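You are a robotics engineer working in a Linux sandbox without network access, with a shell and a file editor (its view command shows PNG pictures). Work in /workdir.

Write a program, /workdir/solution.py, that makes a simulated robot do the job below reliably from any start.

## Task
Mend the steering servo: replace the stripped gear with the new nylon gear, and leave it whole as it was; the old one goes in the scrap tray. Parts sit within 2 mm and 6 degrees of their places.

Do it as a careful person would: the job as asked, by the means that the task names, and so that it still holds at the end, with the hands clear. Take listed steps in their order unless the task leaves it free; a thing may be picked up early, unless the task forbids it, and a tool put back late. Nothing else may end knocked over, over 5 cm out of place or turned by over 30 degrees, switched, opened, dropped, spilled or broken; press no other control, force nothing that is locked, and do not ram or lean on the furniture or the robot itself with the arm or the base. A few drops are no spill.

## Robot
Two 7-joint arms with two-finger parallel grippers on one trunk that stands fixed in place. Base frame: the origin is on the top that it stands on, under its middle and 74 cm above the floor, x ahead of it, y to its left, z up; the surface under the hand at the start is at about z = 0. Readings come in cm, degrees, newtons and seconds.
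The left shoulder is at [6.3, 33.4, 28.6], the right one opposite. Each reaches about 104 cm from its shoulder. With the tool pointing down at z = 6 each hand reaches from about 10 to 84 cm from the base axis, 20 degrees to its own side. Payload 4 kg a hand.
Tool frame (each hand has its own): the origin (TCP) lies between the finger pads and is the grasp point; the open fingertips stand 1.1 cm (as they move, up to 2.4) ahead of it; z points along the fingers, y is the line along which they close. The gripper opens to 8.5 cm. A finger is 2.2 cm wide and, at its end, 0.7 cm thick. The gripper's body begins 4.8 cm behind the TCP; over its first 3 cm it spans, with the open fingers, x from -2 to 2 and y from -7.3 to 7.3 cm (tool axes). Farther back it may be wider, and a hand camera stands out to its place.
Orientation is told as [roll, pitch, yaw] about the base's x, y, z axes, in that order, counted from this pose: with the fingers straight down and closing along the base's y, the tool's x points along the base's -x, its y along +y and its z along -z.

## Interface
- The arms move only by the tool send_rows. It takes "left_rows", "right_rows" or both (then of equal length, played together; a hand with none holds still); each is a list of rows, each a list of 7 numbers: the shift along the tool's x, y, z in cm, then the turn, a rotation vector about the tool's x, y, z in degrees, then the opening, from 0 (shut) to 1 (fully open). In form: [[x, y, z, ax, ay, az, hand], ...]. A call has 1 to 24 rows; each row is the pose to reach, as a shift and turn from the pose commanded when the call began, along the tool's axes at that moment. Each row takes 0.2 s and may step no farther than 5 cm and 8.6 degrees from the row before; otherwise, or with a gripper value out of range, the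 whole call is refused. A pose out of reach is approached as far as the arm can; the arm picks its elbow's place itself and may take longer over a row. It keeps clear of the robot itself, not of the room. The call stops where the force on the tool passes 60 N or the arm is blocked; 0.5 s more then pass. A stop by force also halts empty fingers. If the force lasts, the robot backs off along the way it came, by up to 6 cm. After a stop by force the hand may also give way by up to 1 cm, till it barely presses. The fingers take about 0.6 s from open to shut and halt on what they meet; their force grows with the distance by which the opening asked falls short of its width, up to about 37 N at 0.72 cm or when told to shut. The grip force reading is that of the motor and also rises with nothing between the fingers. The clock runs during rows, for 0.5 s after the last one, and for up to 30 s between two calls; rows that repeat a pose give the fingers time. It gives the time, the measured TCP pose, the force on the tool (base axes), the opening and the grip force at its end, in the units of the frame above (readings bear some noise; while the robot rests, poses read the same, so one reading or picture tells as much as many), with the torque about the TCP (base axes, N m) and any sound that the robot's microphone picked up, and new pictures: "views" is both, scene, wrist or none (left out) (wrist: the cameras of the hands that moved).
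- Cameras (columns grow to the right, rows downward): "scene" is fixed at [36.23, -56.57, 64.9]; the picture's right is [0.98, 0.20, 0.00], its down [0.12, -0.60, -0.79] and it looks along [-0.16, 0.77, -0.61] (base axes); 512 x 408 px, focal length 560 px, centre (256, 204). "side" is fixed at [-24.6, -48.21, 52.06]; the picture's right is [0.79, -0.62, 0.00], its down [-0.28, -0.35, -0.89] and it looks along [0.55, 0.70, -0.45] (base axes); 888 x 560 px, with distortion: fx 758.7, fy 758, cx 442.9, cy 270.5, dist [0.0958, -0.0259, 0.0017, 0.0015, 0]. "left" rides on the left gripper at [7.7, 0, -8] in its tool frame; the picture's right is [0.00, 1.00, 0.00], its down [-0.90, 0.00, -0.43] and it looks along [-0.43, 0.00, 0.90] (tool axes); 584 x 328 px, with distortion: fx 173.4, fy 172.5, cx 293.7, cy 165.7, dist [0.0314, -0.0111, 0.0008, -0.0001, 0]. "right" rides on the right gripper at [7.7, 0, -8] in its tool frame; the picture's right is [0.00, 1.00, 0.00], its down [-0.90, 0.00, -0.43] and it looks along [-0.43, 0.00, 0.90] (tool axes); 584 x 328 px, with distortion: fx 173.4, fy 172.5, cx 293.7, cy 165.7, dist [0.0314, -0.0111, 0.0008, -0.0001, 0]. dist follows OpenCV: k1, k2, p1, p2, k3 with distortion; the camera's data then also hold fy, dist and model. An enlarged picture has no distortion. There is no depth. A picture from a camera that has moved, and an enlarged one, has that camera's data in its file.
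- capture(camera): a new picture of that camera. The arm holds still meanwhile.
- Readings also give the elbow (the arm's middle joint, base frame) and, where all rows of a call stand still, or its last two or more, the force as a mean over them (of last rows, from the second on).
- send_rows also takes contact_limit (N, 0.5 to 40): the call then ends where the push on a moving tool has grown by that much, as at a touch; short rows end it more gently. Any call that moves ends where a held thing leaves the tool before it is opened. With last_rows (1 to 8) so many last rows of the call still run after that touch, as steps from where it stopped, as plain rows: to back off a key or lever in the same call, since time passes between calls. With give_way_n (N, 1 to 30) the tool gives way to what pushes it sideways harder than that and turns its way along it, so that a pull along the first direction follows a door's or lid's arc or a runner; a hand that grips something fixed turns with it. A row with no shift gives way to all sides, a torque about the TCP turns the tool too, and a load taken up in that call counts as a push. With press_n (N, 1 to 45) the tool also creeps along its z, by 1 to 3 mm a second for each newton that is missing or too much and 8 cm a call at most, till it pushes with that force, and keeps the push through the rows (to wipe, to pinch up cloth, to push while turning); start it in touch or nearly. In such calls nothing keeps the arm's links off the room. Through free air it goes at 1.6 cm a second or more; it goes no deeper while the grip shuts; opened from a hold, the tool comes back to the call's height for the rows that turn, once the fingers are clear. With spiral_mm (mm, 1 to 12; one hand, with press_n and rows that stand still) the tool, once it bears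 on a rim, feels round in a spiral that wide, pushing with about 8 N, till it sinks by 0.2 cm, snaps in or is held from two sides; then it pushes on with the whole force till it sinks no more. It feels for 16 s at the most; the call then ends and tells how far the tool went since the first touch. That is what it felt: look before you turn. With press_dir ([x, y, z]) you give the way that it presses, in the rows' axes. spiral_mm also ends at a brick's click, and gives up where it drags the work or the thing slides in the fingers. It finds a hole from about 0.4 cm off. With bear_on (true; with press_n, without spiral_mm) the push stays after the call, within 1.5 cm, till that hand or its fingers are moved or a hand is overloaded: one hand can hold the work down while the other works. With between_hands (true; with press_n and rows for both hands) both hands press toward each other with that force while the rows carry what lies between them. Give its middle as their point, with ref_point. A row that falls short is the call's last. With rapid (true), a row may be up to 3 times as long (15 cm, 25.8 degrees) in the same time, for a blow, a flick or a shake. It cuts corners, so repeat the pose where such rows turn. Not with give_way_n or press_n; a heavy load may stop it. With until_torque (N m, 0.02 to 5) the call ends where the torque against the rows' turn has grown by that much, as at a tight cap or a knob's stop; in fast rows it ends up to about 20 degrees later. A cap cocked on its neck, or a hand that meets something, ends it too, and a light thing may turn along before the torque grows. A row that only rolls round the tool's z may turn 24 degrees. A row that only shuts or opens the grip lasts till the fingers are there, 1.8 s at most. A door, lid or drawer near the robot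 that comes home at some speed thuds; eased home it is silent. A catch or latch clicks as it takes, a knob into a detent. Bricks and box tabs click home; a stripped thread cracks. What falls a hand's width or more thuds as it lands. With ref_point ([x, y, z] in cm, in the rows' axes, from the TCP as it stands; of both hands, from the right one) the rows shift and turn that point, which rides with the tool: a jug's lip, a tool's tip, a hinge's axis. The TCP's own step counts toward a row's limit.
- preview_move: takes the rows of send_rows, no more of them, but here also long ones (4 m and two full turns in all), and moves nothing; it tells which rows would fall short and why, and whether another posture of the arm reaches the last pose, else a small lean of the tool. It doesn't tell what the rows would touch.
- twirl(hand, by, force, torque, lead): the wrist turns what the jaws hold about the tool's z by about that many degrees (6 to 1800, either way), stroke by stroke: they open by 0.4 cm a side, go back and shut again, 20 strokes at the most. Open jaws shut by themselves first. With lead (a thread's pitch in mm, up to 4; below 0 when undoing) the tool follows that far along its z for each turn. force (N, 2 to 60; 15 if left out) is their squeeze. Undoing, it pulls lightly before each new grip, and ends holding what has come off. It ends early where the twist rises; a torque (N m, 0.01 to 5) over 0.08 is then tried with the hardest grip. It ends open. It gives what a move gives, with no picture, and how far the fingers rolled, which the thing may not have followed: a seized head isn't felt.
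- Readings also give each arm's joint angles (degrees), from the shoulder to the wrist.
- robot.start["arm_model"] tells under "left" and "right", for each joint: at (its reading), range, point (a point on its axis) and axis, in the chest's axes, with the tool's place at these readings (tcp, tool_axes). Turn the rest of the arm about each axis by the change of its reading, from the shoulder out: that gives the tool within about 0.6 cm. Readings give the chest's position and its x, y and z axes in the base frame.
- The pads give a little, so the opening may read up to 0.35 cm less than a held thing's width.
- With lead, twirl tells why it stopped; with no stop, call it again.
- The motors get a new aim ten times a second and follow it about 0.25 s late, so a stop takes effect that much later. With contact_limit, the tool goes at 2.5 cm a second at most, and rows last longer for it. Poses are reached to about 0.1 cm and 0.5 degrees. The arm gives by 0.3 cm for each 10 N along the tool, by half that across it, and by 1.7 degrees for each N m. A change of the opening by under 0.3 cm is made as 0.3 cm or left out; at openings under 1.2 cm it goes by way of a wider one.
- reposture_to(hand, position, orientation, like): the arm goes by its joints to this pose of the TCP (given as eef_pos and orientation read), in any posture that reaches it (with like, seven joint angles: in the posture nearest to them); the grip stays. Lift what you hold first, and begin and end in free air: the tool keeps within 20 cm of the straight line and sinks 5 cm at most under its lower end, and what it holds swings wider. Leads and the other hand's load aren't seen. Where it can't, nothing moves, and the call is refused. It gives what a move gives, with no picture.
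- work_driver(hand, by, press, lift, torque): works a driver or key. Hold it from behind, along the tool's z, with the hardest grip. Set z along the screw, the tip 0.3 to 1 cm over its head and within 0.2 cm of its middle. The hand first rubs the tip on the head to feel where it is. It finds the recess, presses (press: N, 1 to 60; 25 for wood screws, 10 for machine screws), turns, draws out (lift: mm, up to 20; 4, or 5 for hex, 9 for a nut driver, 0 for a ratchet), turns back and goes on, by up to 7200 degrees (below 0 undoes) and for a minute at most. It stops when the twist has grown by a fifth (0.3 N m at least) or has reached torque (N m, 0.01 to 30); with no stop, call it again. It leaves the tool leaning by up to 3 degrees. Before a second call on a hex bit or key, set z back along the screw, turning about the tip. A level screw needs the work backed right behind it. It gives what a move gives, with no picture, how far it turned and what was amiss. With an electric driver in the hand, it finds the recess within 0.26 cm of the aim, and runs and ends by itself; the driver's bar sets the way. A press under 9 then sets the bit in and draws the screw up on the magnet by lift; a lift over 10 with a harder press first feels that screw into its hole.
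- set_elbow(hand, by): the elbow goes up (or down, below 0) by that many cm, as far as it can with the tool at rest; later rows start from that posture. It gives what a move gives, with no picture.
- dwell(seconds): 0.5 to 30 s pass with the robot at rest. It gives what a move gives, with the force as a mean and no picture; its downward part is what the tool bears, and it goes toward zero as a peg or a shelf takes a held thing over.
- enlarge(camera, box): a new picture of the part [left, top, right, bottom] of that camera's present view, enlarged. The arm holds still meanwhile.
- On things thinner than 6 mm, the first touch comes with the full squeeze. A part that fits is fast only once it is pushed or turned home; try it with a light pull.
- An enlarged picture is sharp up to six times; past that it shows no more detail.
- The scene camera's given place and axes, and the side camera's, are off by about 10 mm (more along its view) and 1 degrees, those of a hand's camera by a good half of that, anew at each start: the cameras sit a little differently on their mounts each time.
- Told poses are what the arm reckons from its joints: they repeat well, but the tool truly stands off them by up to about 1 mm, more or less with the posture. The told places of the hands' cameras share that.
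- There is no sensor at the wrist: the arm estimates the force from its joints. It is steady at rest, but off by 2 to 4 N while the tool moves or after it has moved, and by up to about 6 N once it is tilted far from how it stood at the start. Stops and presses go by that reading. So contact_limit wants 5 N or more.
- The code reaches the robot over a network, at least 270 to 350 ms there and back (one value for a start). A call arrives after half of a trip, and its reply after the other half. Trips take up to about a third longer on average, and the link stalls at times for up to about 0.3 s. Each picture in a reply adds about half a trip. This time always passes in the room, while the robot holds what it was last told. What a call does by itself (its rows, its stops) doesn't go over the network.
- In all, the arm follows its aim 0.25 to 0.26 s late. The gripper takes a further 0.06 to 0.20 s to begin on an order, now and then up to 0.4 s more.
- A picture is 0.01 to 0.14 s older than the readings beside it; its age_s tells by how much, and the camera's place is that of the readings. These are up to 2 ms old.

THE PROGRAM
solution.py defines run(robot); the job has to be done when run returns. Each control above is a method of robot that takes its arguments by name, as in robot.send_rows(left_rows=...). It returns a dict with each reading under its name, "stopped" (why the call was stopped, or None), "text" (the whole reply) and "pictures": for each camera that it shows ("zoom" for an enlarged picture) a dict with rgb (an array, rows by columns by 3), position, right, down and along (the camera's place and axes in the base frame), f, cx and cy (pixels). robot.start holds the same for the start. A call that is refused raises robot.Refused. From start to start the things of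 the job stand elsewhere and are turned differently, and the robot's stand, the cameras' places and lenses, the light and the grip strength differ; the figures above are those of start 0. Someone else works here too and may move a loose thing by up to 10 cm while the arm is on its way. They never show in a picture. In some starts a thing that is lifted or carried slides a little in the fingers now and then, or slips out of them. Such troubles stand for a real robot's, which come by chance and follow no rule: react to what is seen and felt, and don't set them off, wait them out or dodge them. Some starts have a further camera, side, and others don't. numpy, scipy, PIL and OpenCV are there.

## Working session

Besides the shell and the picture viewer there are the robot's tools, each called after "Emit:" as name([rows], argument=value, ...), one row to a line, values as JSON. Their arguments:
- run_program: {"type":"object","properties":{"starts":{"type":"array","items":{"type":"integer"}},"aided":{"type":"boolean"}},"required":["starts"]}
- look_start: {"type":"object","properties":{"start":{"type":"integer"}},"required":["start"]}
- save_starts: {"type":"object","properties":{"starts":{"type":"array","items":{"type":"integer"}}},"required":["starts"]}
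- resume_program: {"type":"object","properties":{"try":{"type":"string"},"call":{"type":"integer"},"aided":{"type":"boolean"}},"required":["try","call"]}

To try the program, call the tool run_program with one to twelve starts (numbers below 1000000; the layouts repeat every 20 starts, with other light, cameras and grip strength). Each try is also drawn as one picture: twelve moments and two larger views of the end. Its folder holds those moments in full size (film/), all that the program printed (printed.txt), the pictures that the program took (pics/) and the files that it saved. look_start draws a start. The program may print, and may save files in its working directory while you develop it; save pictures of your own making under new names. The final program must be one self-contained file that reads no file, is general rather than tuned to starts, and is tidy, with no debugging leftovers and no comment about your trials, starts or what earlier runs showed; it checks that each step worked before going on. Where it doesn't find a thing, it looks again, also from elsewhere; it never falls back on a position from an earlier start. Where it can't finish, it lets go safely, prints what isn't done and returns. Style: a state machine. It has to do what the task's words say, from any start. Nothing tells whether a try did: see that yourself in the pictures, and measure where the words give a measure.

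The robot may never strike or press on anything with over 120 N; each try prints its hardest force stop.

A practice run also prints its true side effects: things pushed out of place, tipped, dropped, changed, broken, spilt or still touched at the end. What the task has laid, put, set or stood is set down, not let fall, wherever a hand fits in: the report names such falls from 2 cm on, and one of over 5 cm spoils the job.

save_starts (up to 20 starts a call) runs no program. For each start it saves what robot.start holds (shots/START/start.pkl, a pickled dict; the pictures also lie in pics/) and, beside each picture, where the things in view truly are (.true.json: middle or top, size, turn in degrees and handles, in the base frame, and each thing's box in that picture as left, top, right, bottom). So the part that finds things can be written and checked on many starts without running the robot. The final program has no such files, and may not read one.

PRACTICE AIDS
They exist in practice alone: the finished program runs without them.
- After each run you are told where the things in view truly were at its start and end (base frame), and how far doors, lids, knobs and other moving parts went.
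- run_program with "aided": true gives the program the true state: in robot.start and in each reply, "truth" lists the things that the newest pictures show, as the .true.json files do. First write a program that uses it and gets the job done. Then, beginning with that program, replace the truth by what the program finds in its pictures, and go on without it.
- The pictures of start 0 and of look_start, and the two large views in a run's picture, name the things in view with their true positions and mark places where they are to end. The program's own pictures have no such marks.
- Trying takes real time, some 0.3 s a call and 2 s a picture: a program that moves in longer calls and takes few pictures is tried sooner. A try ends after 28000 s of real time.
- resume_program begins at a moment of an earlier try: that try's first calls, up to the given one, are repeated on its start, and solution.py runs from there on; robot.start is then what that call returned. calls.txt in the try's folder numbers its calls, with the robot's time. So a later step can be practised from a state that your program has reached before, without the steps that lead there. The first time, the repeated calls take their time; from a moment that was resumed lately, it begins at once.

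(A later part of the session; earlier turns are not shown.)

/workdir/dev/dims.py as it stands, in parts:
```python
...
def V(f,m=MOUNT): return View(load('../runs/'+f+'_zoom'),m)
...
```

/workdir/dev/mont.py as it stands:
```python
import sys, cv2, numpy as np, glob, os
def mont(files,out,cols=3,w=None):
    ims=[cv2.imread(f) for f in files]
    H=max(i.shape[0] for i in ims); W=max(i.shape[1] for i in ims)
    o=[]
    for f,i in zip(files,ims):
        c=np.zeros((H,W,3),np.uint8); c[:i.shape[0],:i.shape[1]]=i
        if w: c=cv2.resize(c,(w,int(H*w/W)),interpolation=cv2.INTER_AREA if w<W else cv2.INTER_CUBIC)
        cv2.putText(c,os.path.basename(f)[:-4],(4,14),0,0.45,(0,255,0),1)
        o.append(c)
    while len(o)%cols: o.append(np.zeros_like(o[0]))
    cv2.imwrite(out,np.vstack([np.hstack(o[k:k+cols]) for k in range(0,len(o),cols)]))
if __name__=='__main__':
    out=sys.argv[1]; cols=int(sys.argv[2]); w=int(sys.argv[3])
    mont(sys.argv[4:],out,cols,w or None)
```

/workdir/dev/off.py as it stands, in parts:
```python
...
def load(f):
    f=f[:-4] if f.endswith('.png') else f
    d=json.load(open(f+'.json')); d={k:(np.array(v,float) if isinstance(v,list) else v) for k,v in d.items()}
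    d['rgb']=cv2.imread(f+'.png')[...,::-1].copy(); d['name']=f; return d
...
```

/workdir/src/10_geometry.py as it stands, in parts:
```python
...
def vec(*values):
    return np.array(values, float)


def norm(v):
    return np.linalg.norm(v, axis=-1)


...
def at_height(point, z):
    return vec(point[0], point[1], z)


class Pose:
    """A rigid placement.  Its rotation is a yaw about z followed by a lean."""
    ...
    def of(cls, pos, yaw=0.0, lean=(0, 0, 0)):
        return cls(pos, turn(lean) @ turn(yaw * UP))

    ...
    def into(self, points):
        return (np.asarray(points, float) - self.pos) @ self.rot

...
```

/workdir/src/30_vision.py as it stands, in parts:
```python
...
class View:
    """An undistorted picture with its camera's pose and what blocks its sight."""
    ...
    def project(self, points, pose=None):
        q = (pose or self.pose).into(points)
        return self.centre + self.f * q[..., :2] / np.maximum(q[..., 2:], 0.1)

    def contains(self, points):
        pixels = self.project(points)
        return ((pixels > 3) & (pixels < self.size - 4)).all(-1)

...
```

View /workdir/dev/a.png

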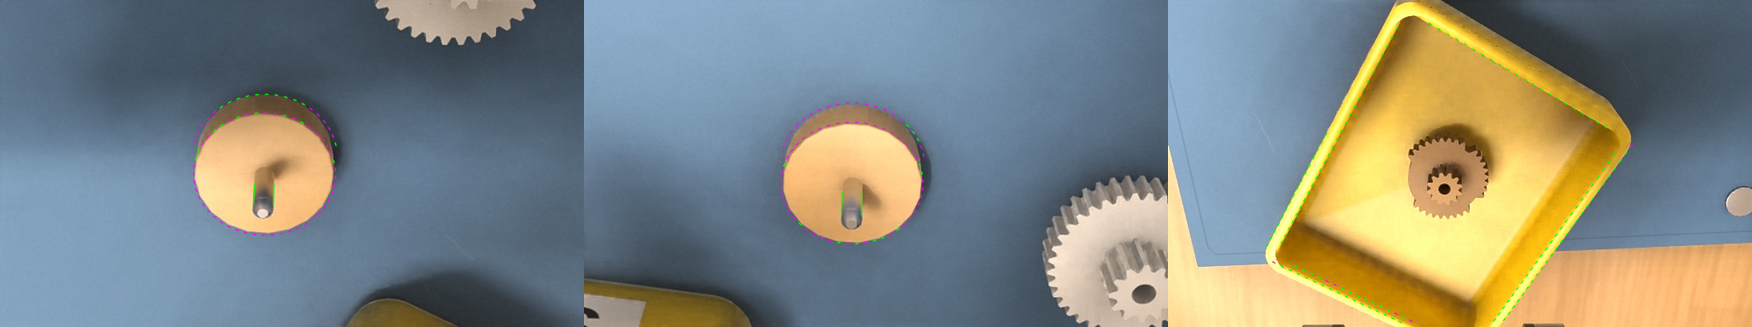

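Emit:
run_program(starts=[1], aided=true)

```text
start 1: the program ran to its end; ended at 32 s after 23 calls; force stops 0; side effects: none; picture: runs/009_start1/film.png
truly, at the start (base frame, cm): steering servo middle [35.2, 24.0, 4.2], turned -164.0 degrees; nylon gear middle [20.5, 1.9, 1.9], turned 172.0 degrees; gear cover middle [35.4, 24.0, 6.5], turned -164.0 degrees; blue servo horn middle [33.6, 23.5, 8.5], turned -164.0 degrees; scrap tray top [7.1, 8.2, 1.5], turned -55.0 degrees; leaflet middle [44.6, 1.8, 13.3], turned -137.0 degrees; repair board middle [26.2, 16.6, 1.4], turned -132.0 degrees; teal club t-shirt middle [62.4, 51.0, 4.3], its own corners (two of the hem, then the upper outer ends) [[70.8, 60.3, 0.9], [62.2, 48.4, 0.2], [61.9, 65.3, 0.3], [72.7, 52.3, 0.1]], the middle of its top edge [51.2, 43.8, 1.1], 13% lying open; scrap tray middle [7.1, 8.2, 2.4], turned -55.0 degrees
truly, at the end (base frame, cm): steering servo middle [35.2, 24.0, 4.2], turned -164.0 degrees; nylon gear middle [20.5, 1.9, 1.9], turned 172.0 degrees; gear cover middle [35.4, 24.0, 6.5], turned -164.0 degrees; blue servo horn middle [33.6, 23.5, 8.5], turned -164.0 degrees; scrap tray top [7.1, 8.2, 1.5], turned -55.0 degrees; scrap tray middle [7.1, 8.2, 2.4], turned -55.0 degrees; leaflet middle [44.6, 1.8, 13.3], turned -137.0 degrees; repair board middle [26.2, 16.6, 1.4], turned -132.0 degrees
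, 0.1] F [0.8, -0.1, 0.1] w 8.52 0.1
      ['left hand out of reach, approached as far as the arm can: row 1 (row 1: joint 6 at its end (1 is at the shoulder); short by 0.6 cm and 0.0 degrees)']
[3.0, -19.4, 6.9, 81.8, 2.8, 117.4, -75.2] [-7.8, 34.29, 68.3]
 t 10.9 p [20.06, 35.98, 52.03] o [0.0, 0.2, -99.9] e [0.06, -0.02, -7.97] [0.2, -0.0, 0.1] F [-2.2, 2.3, 1.0] w 8.52 0.1
      ['left hand out of reach, approached as far as the arm can: row 1 (row 1: joint 6 at its end (1 is at the shoulder); short by 2.4 cm and 0.0 degrees)']
[-11.5, -18.8, 0.3, 81.2, 0.3, 117.5, -68.2] [-7.41, 30.81, 68.39]
 t 11.9 p [20.06, 35.98, 52.13] o [0.0, 0.2, -99.9] e [0.06, -0.02, -12.87] [0.2, -0.0, 0.1] F [-1.4, 0.7, -0.1] w 8.52 0.2
      ['left hand out of reach, approached as far as the arm can: row 1 (row 1: joint 6 at its end (1 is at the shoulder); short by 2.4 cm and 0.0 degrees)']
[-11.5, -18.7, 0.3, 80.9, 0.3, 117.7, -68.2] [-7.31, 30.79, 68.41]
 t 18.3 p [19.74, -35.42, 49.95] o [0.5, -0.7, -97.2] e [-0.26, 0.58, -0.05] [-0.8, -0.4, 2.8] F [-5.2, 18.8, -2.0] w 8.36 0.0
 t 19.9 p [19.56, -35.56, 51.53] o [-0.6, -0.4, -97.9] e [-0.44, 0.44, -3.47] [-0.3, 0.7, 2.1] F [-9.5, 14.5, -10.9] w 8.16 0.1
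      ['right hand out of reach, approached as far as the arm can: row 1 (row 1: joint 6 at its end (1 is at the shoulder); short by 0.6 cm and 0.0 degrees)']
[7.8, -20.0, 8.1, 82.7, 3.4, 117.7, 83.6] [-8.1, -35.5, 68.2]
 t 20.9 p [19.56, -35.54, 51.6] o [-0.6, -0.5, -98.0] e [-0.44, 0.46, -8.4] [-0.4, 0.7, 2.0] F [-10.3, 15.0, -10.3] w 8.16 0.0
      ['right hand out of reach, approached as far as the arm can: row 1 (row 1: joint 6 at its end (1 is at the shoulder); short by 2.4 cm and 0.0 degrees)']
[2.6, -19.7, 5.7, 82.5, 2.6, 117.7, 86.1] [-8.12, -34.22, 68.2]
 t 22.4 p [19.54, -35.53, 51.72] o [-0.6, -0.3, -98.1] e [-0.46, 0.47, -13.28] [-0.2, 0.6, 1.9] F [-9.3, 14.3, -10.1] w 8.2 0.1
      ['right hand out of reach, approached as far as the arm can: row 1 (row 1: joint 6 at its end (1 is at the shoulder); short by 2.4 cm and 0.0 degrees)']
[-10.7, -19.2, -0.1, 82.0, 0.3, 117.8, 92.7] [-7.67, -31.01, 68.29]
 t 26.6 p [25.09, 0.0, 21.04] o [0.0, -0.1, -89.8] e [0.09, 0.0, -12.96] [-0.1, -0.0, 0.2] F [0.3, -0.1, 1.0] w 8.52 0.1
 t 29.0 p [18.14, -0.06, 9.0] o [0.1, 0.0, -89.8] e [0.14, -0.06, -13.0] [0.0, -0.1, 0.2] F [1.6, 0.3, -0.1] w 8.52 0.1
 t 31.8 p [20.13, -10.09, 9.03] o [0.0, 0.1, -135.1] e [0.13, -0.09, -12.97] [0.1, -0.1, -0.1] F [0.2, 0.3, 0.8] w 8.52 0.1
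```

```bash
cd /workdir; head -c 3500 runs/009_start1/printed.txt; ls runs/009_start1/pics runs/009_start1/film | tr '\n' ' '; python dev/mont.py dev/a.png 3 584 runs/009_start1/film/*0[5-8]*.png runs/009_start1/pics/02*_zoom.png shots/1/pics/000_side.png shots/1/pics/000_right.png
```

```text
[0, 0, 584, 328] (327, 584, 3) 158.0 295.7 167.8
[250, 120, 330, 200] (327, 584, 3) 707.1 307.0 186.9
[200, 60, 300, 260] (327, 584, 3) 284.8 363.1 172.9
[280, 150, 310, 180] (327, 584, 3) 1886.4 277.8 171.4
{'stopped': None, 'text': 'every row is in reach', 'every row is in reach': '', 'truth': [{'name': 'steering servo', 'centre': [35.2, 24.0, 4.2], 'size': [11.6, 7.2, 6.2], 'yaw': -164.0, 'tilt': 0, 'foot_top_z': [1.1, 7.3]}, {'name': 'nylon gear', 'centre': [20.5, 1.9, 1.9], 'size': [2.3, 2.3, 1.6], 'yaw': 172.0, 'tilt': 0, 'foot_top_z': [1.1, 2.7]}, {'name': 'gear cover', 'centre': [35.4, 24.0, 6.5], 'size': [8.0, 3.5, 2.5], 'yaw': -164.0, 'tilt': 0, 'foot_top_z': [5.2, 7.7]}, {'name': 'blue servo horn', 'centre': [33.6, 23.5, 8.5], 'size': [2.6, 2.6, 1.3], 'yaw': -164.0, 'tilt': 0, 'foot_top_z': [7.9, 9.2]}, {'name': 'scrap tray', 'top': [7.1, 8.2, 1.5], 'size': [7.6, 6.0], 'yaw': -55.0}, {'name': 'leaflet', 'centre': [44.6, 1.8, 13.3], 'size': [42.0, 19.3, 26.5], 'yaw': -137.0, 'tilt': 0, 'foot_top_z': [0.0, 26.5]}, {'name': 'repair board', 'centre': [26.2, 16.6, 1.4], 'size': [44.0, 19.0, 2.7], 'yaw': -132.0, 'tilt': 0, 'foot_top_z': [0.0, 2.7]}, {'name': 'teal club t-shirt', 'centre': [62.4, 51.0, 4.3], 'corners': [[50.2, 45.5, 0.5], [61.0, 39.9, 5.4], [75.4, 54.0, 0.4], [59.2, 65.1, 0.2]], 'top_z': 12.9, 'own_corners': [[70.8, 60.3, 0.9], [62.2, 48.4, 0.2], [61.9, 65.3, 0.3], [72.7, 52.3, 0.1]], 'lies_open': 0.13, 'neck': [51.2, 43.8, 1.1]}, {'name': 'scrap tray', 'centre':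 [7.1, 8.2, 2.4], 'size': [8.5, 7.0, 2.6], 'yaw': -55.0, 'tilt': 0, 'foot_top_z': [1.1, 3.7]}]}
right hand would fall short: row 1 (row 1: the arm would meet the robot's body; short by 12.2 cm and 0.0 degrees; no clear posture reaches the last pose from here)
 t 7.5 p [19.97, 36.01, 50.01] o [-0.1, 0.2, -99.8] e [-0.03, 0.01, 0.01] [0.2, 0.1, 0.2] F [-1.0, -0.2, -0.4] w 8.52 0.1
 t 9.3 p [20.02, 36.01, 51.86] o [0.0, 0.2, -99.9] e [0.02, 0.01, -3.14] [0.2, -0.0, 0.1] F [0.8, -0.1, 0.1] w 8.52 0.1
      ['left hand out of reach, approached as far as the arm can: row 1 (row 1: joint 6 at its end (1 is at the shoulder); short by 0.6 cm and 0.0 degrees)']
[3.0, -19.4, 6.9, 81.8, 2.8, 117.4, -75.2] [-7.8, 34.29, 68.3]
 t 10.9 p [20.06, 35.98, 52.03] o [0.0, 0.2, -99.9] e [0.06, -0.02, -7.97] [0.2, -0.0, 0.1] F [-2.2, 2.3, 1.0] w 8.52 0.1
      ['left hand out of reach, approached as far as the arm can: row 1 (row 1: joint 6 at its end (1 is at the shoulder); short by 2.4 cm and 0.0 degrees)']
[-11.5, -18.8, 0.3, 81.2, 0.3, 117.5, -68.2] [-7.41, 30.81, 68.39]
 t 11.9 p [20.06, 35.98, 52.13] o [0.0, 0.2, -99.9] e [0.06, -0.02, -12.87] [0.2, -0.0, 0.1] F [-1.4, 0.7, -0.1] w 8.52 0.2
      ['left hand out of reach, approached as far as the arm can: row 1 (row 1: joint 6 at its end (1 is at the shoulder); short by 2.4 cm and 0.0 degrees)']
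[-11.5, -18.7, 0.3, 80.9, 0.3, 117.7, -68.2] [-7.31, 30.79, 68.41]
 t 18.3 p [19.74, -35.42, 49.95] o [0.5, -0.7, -97.2] e [-0.26, 0.58, -0.05] [-0.8, -0.4, 2.8] F [-5.2, 18.8, -2.0] w 8.36 0.0
 t 19.9 p [19.56, -35.56, 51.53] o [-0.6, -0.4, -97.9] e [-0.44, 0.44, -3.47] [-0.3, 0.7, 2.1] F [-9.5, 14.5, -10.9] w 8.16 0.1
      ['right hand out of reach, approached as far as the arm can: row 1 (row 1: joint 6 at its end (1 is at the shoulder); short by 0.6 cm and 0.0 degrees)']
[7.8, -20.0, 8.1, 82.7, 3.4, 117.7, 83.6] [-8.1, -35.5, 68.2]
 t 20.9 p [19.56, -35.54, 51.6] o [-0.6, -0.5, -98.0] e [-0.44, 0.46, -8.4] [-0.4, 0.7, 2.0] F [-runs/009_start1/film: 00_0s.png 01_7s.png 02_7s.png 03_12s.png 04_12s.png 05_18s.png 06_18s.png 07_27s.png 08_27s.png 09_32s.png 10_32s.png 11_32s.png  runs/009_start1/pics: 000_left.json 000_left.png 000_right.json 000_right.png 000_scene.json 000_scene.png 000_side.json 000_side.png 001_zoom.json 001_zoom.png 002_zoom.json 002_zoom.png 003_zoom.json 003_zoom.png 004_zoom.json 004_zoom.png 013_scene.json 013_scene.png 022_zoom.json 022_zoom.png 024_zoom.json 024_zoom.png 027_zoom.json 027_zoom.png 
```

View /workdir/dev/a.png

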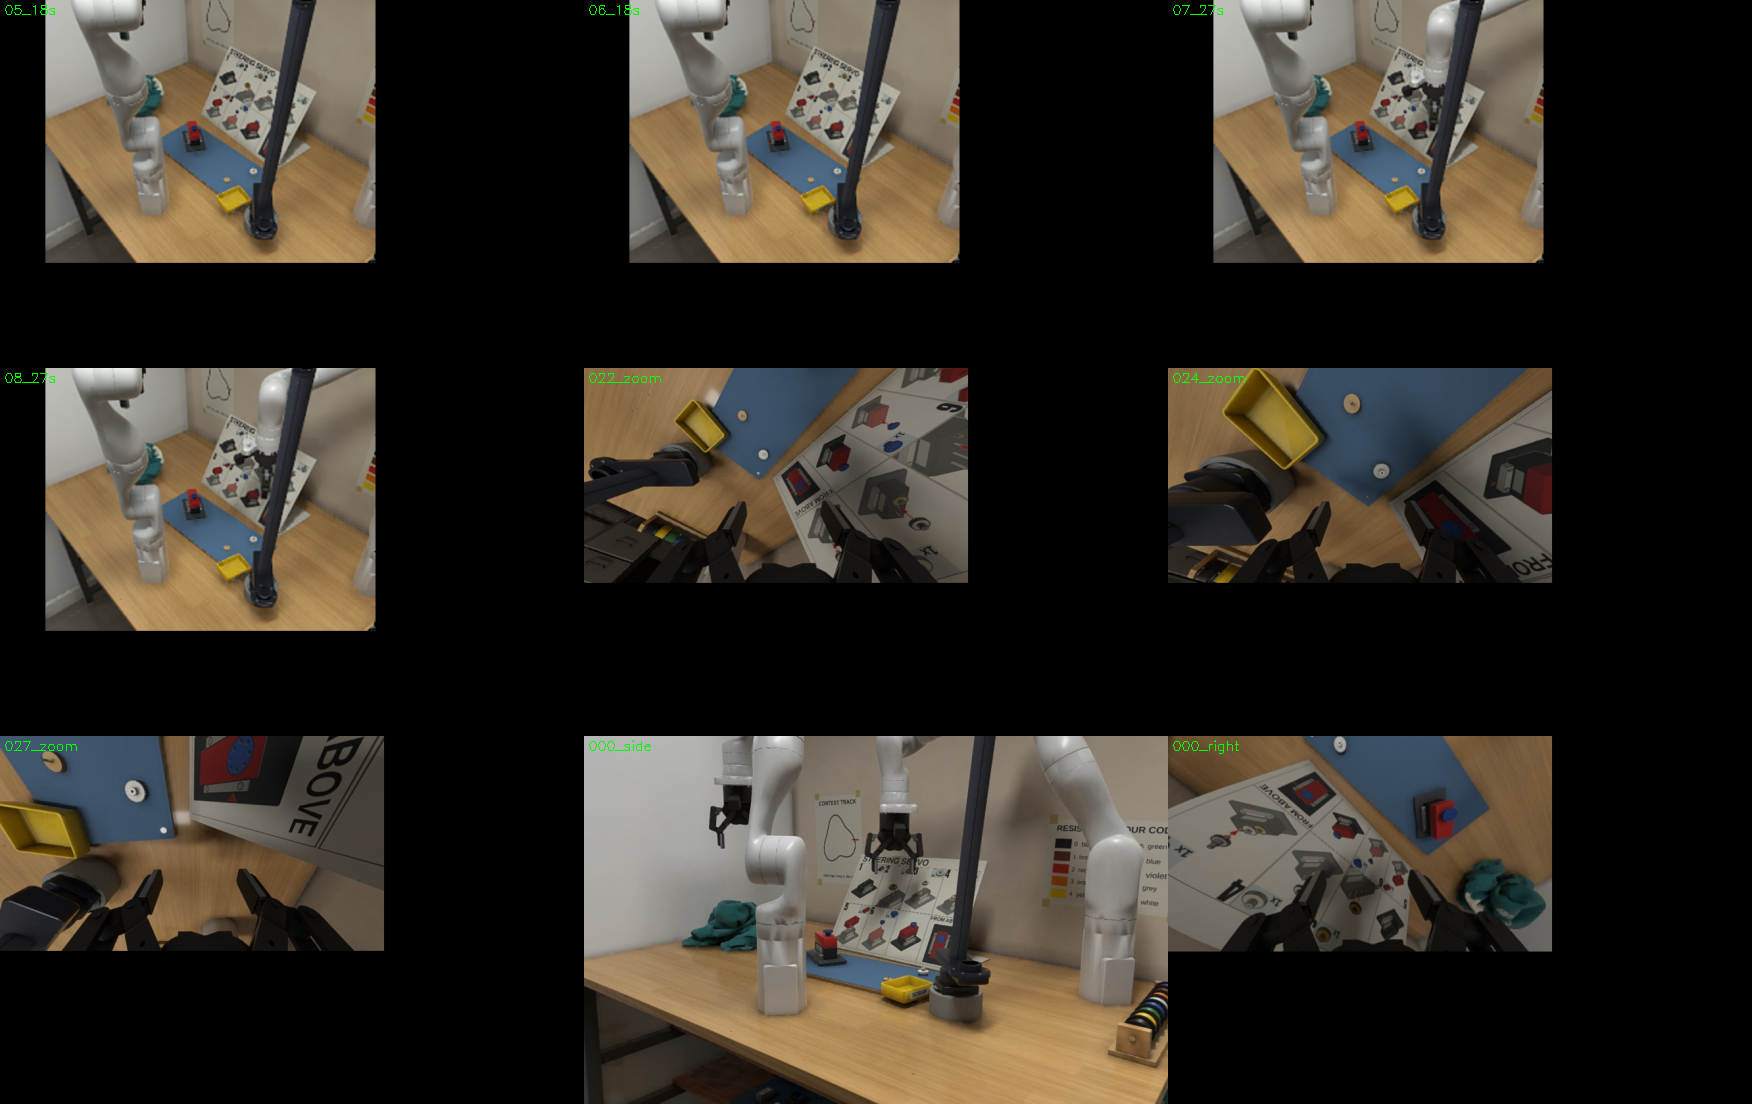

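```bash
cd /workdir/dev; cat > c6.py <<'E'
from dims import *
import pickle,json
np.set_printoptions(precision=2,suppress=True,linewidth=160)
def samp(v,P):
    px=v.project(P).astype(np.float32).reshape(-1,1,2)
    return np.median(cv2.remap(v.rgb,px,None,cv2.INTER_LINEAR)[:,0].astype(float),0)
out={}
for k in range(20):
    s=pickle.load(open(f'../shots/{k}/start.pkl','rb')); T={}
    for cam in s['pictures']:
        for t in json.load(open(f'../shots/{k}/pics/000_{cam}.true.json'))['things']:
            if 'centre' in t: T[t['name']]=t
            elif t['name']=='scrap tray': T.setdefault('traytop',t)
    B=Pose.of(at_height(T['repair board']['centre'],0),T['repair board']['yaw'])
    tray=T['traytop']['top'] if 'traytop' in T else T['scrap tray']['centre']
    pts=dict(servo=T['blue servo horn']['centre'],gear=T['nylon gear']['centre'],tray=tray,peg=B.out([11.1,-3.6,0]))
    L=B.into(T['leaflet']['centre'])
    print(k,'yaw',T['repair board']['yaw'],'R',[round(float(norm((vec(*p)-[6.2,-33.5,0])[:2]))) for p in pts.values()],'L',[round(float(norm((vec(*p)-[6.2,33.5,0])[:2]))) for p in pts.values()],'gear',B.into(pts['gear'])[:2].round(0),'tray',B.into(tray)[:2].round(0),'servo',B.into(pts['servo'])[:2].round(0),'leaf',L[:2].round(0),T['leaflet']['yaw']-T['repair board']['yaw'],'start',np.round(s['left_eef_pos']),np.round(s['right_eef_pos']))
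    for cam,p in s['pictures'].items():
        v=View(p)
        g=B.out([[x,y,1.1] for x in range(-18,19,3) for y in (-6,0,6)]); g=g[v.contains(g)]
        if len(g)<20: continue
        b=samp(v,g); out.setdefault('board',[]).append(np.log(b+10)-np.log(b+10).mean())
        for t in json.load(open(f'../shots/{k}/pics/000_{cam}.true.json'))['things']:
            if t['name'] in('gear cover','blue servo horn','nylon gear','scrap tray') and 'box' in t:
                l,tp,r,bt=t['box']; cx,cy=(l+r)//2,(tp+bt)//2; w,h=max(1,(r-l)//5),max(1,(bt-tp)//5)
                c=np.median(v.rgb[cy-h:cy+h+1,cx-w:cx+w+1].reshape(-1,3),0)
                out.setdefault(t['name'],[]).append(np.log(c+10)-np.log(b+10))
for n,a in out.items():
    a=np.array(a); f=np.stack([a[:,0]-a[:,1],a[:,2]-a[:,1],a.mean(1)],1); print(n,len(a),np.percentile(f,[10,50,90],axis=0).T.round(2).tolist())
for n,f,P in (('stripped','007_start2/pics/108',None),):
    pass
im=lambda f: V(f).rgb.astype(float)
def rel(f,a,b):
    i=im(f); c=np.median(i[a[1]-3:a[1]+4,a[0]-3:a[0]+4].reshape(-1,3),0); d=np.median(i[b[1]-9:b[1]+9,b[0]-9:b[0]+9].reshape(-1,3),0); x=np.log(c+10)-np.log(d+10); return c,d,vec(x[0]-x[1],x[2]-x[1],x.mean())
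print('stripped',rel('007_start2/pics/108',(295,165),(80,100)),'\npeg',rel('006_start2/pics/051',(230,170),(80,250)),'\nplate',rel('007_start2/pics/115',(140,130),(300,310)),'\noutput',rel('006_start2/pics/043',(160,190),(400,290)),'\nwood',rel('007_start2/pics/108',(80,300),(80,100)))
E
python c6.py
```

```text
0 yaw -86.0 R [46, 28, 32, 33] L [33, 48, 37, 42] gear [18. -4.] tray [  8. -12.] servo [-2.  1.] leaf [-4. 25.] -8.0 start [52. 35. 29.] [45. -8. 37.]
1 yaw -132.0 R [63, 38, 42, 45] L [29, 35, 25, 25] gear [15.  6.] tray [19. -9.] servo [-10.   1.] leaf [-1. 24.] -5.0 start [43. 45. 30.] [37.  7. 24.]
2 yaw -129.0 R [57, 45, 34, 42] L [38, 38, 41, 36] gear [ 8. -1.] tray [19. -1.] servo [-4.  0.] leaf [ 8. 24.] -8.0 start [48. 45. 27.] [38. -2. 30.]
3 yaw -132.0 R [34, 40, 50, 30] L [44, 33, 39, 41] gear [ 1. -7.] tray [-11.   2.] servo [5. 3.] leaf [-1. 24.] -7.0 start [49. 23. 30.] [ 41. -21.  34.]
4 yaw -92.0 R [44, 16, 26, 26] L [29, 52, 52, 44] gear [20. -8.] tray [16.  4.] servo [-7. -1.] leaf [-6. 27.] 5.0 start [41. 22. 32.] [ 49. -23.  30.]
5 yaw -137.0 R [47, 49, 34, 40] L [36, 28, 41, 32] gear [ 1. -5.] tray [14.  5.] servo [1. 3.] leaf [-0. 24.] 4.0 start [45. 31. 33.] [37. -8. 33.]
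6 yaw -129.0 R [54, 45, 32, 40] L [34, 31, 37, 34] gear [ 7. -5.] tray [21. -6.] servo [-3. -0.] leaf [ 2. 25.] 0.0 start [45. 41. 34.] [38. -0. 29.]
7 yaw -88.0 R [56, 29, 41, 36] L [31, 50, 33, 43] gear [19. -5.] tray [ 2. -8.] servo [-10.   2.] leaf [ 1. 24.] 2.0 start [42. 34. 30.] [37. -4. 33.]
8 yaw -102.0 R [59, 42, 48, 40] L [30, 31, 38, 37] gear [  8. -10.] tray [5. 3.] servo [-8. -1.] leaf [-11.  25.] 10.0 start [47. 59. 29.] [38.  1. 36.]
9 yaw -100.0 R [51, 28, 36, 34] L [32, 45, 33, 40] gear [17. -4.] tray [  7. -13.] servo [-6.  1.] leaf [-5. 26.] 10.0 start [52. 44. 27.] [38. -3. 34.]
10 yaw -134.0 R [59, 33, 45, 40] L [37, 38, 45, 36] gear [20. -6.] tray [5. 6.] servo [-9. -3.] leaf [ 3. 23.] 0.0 start [49. 40. 34.] [38. -3. 32.]
11 yaw -128.0 R [51, 57, 35, 40] L [37, 46, 44, 36] gear [-6.  9.] tray [15.  3.] servo [-0.  0.] leaf [ 6. 25.] -8.0 start [37. 27. 33.] [ 36. -10.  36.]
12 yaw -124.0 R [54, 43, 37, 39] L [34, 31, 43, 36] gear [ 8. -8.] tray [13.  3.] servo [-3. -2.] leaf [ 5. 26.] -14.0 start [43. 33. 33.] [38.  0. 27.]
13 yaw -80.0 R [45, 29, 21, 27] L [34, 41, 51, 50] gear [  2. -11.] tray [ 12. -11.] servo [-8.  2.] leaf [ 5. 26.] -9.0 start [42. 19. 33.] [ 42. -18.  35.]
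14 yaw -137.0 R [41, 38, 28, 32] L [39, 30, 49, 40] gear [ 10. -14.] tray [12.  6.] servo [-0. -1.] leaf [-3. 22.] 2.0 start [50. 22. 28.] [ 43. -16.  32.]
15 yaw -132.0 R [55, 48, 36, 40] L [41, 27, 46, 37] gear [  5. -13.] tray [14.  5.] servo [-5.  2.] leaf [ 0. 23.] -2.0 start [46. 41. 31.] [38. -3. 28.]
16 yaw -125.0 R [58, 51, 45, 42] L [35, 25, 40, 34] gear [  4. -10.] tray [7. 4.] servo [-6. -0.] leaf [ 9. 26.] -13.0 start [35. 30. 36.] [38. -0. 34.]
17 yaw -95.0 R [49, 21, 27, 30] L [38, 53, 44, 47] gear [20. -8.] tray [ 12. -11.] servo [-6.  4.] leaf [ 0. 24.] 4.0 start [41. 22. 33.] [ 49. -23.  32.]
18 yaw -97.0 R [42, 34, 22, 28] L [35, 44, 47, 46] gear [ 7. -0.] tray [ 15. -12.] servo [-3. -2.] leaf [-5. 27.] 7.0 start [42. 18. 32.] [ 44. -13.  33.]
19 yaw -134.0 R [53, 44, 38, 38] L [31, 28, 42, 34] gear [ 7. -9.] tray [9. 5.] servo [-4. -4.] leaf [-3. 27.] -5.0 start [45. 49. 28.] [38.  0. 36.]
board 72 [[-0.28, -0.25, -0.18], [0.11, 0.18, 0.24], [-0.0, 0.0, 0.0]]
nylon gear 65 [[nan, nan, nan], [nan, nan, nan], [nan, nan, nan]]
gear cover 72 [[nan, nan, nan], [nan, nan, nan], [nan, nan, nan]]
blue servo horn 72 [[nan, nan, nan], [nan, nan, nan], [nan, nan, nan]]
scrap tray 62 [[nan, nan, nan], [nan, nan, nan], [nan, nan, nan]]
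stripped (array([154., 110.,  69.]), array([134., 165., 192.]), array([ 0.51, -0.56, -0.4 ])) 
peg (array([255., 207., 148.]), array([130., 160., 187.]), array([ 0.39, -0.46,  0.22])) 
plate (array([141., 132., 129.]), array([112., 138., 164.]), array([ 0.25, -0.18, -0.02])) 
output (array([146., 124., 108.]), array([178.5, 134.5,  95.5]), array([-0.11,  0.19, -0.05])) 
wood (array([254., 219., 153.]), array([134., 165., 192.]), array([ 0.34, -0.48,  0.22]))
numpy/_core/fromnumeric.py:3860: RuntimeWarning: Mean of empty slice.
  return _methods._mean(a, axis=axis, dtype=dtype,
numpy/_core/_methods.py:136: RuntimeWarning: invalid value encountered in divide
  ret = um.true_divide(
```

```bash
cd /workdir/dev; sed -i 's/np.percentile/np.nanpercentile/' c6.py; python c6.py 2>/dev/null | sed -n 21,25p
```

```text
board 72 [[-0.28, -0.25, -0.18], [0.11, 0.18, 0.24], [-0.0, 0.0, 0.0]]
nylon gear 65 [[0.21, 0.26, 0.29], [-0.26, -0.23, -0.14], [0.21, 0.6, 0.72]]
gear cover 72 [[0.55, 1.26, 1.44], [-0.28, -0.22, 0.23], [-0.58, -0.42, -0.25]]
blue servo horn 72 [[-0.26, -0.2, -0.03], [0.29, 0.37, 0.43], [-0.58, -0.38, -0.14]]
scrap tray 62 [[0.29, 0.41, 0.44], [-1.59, -1.39, -0.26], [-0.7, 0.08, 0.32]]
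```

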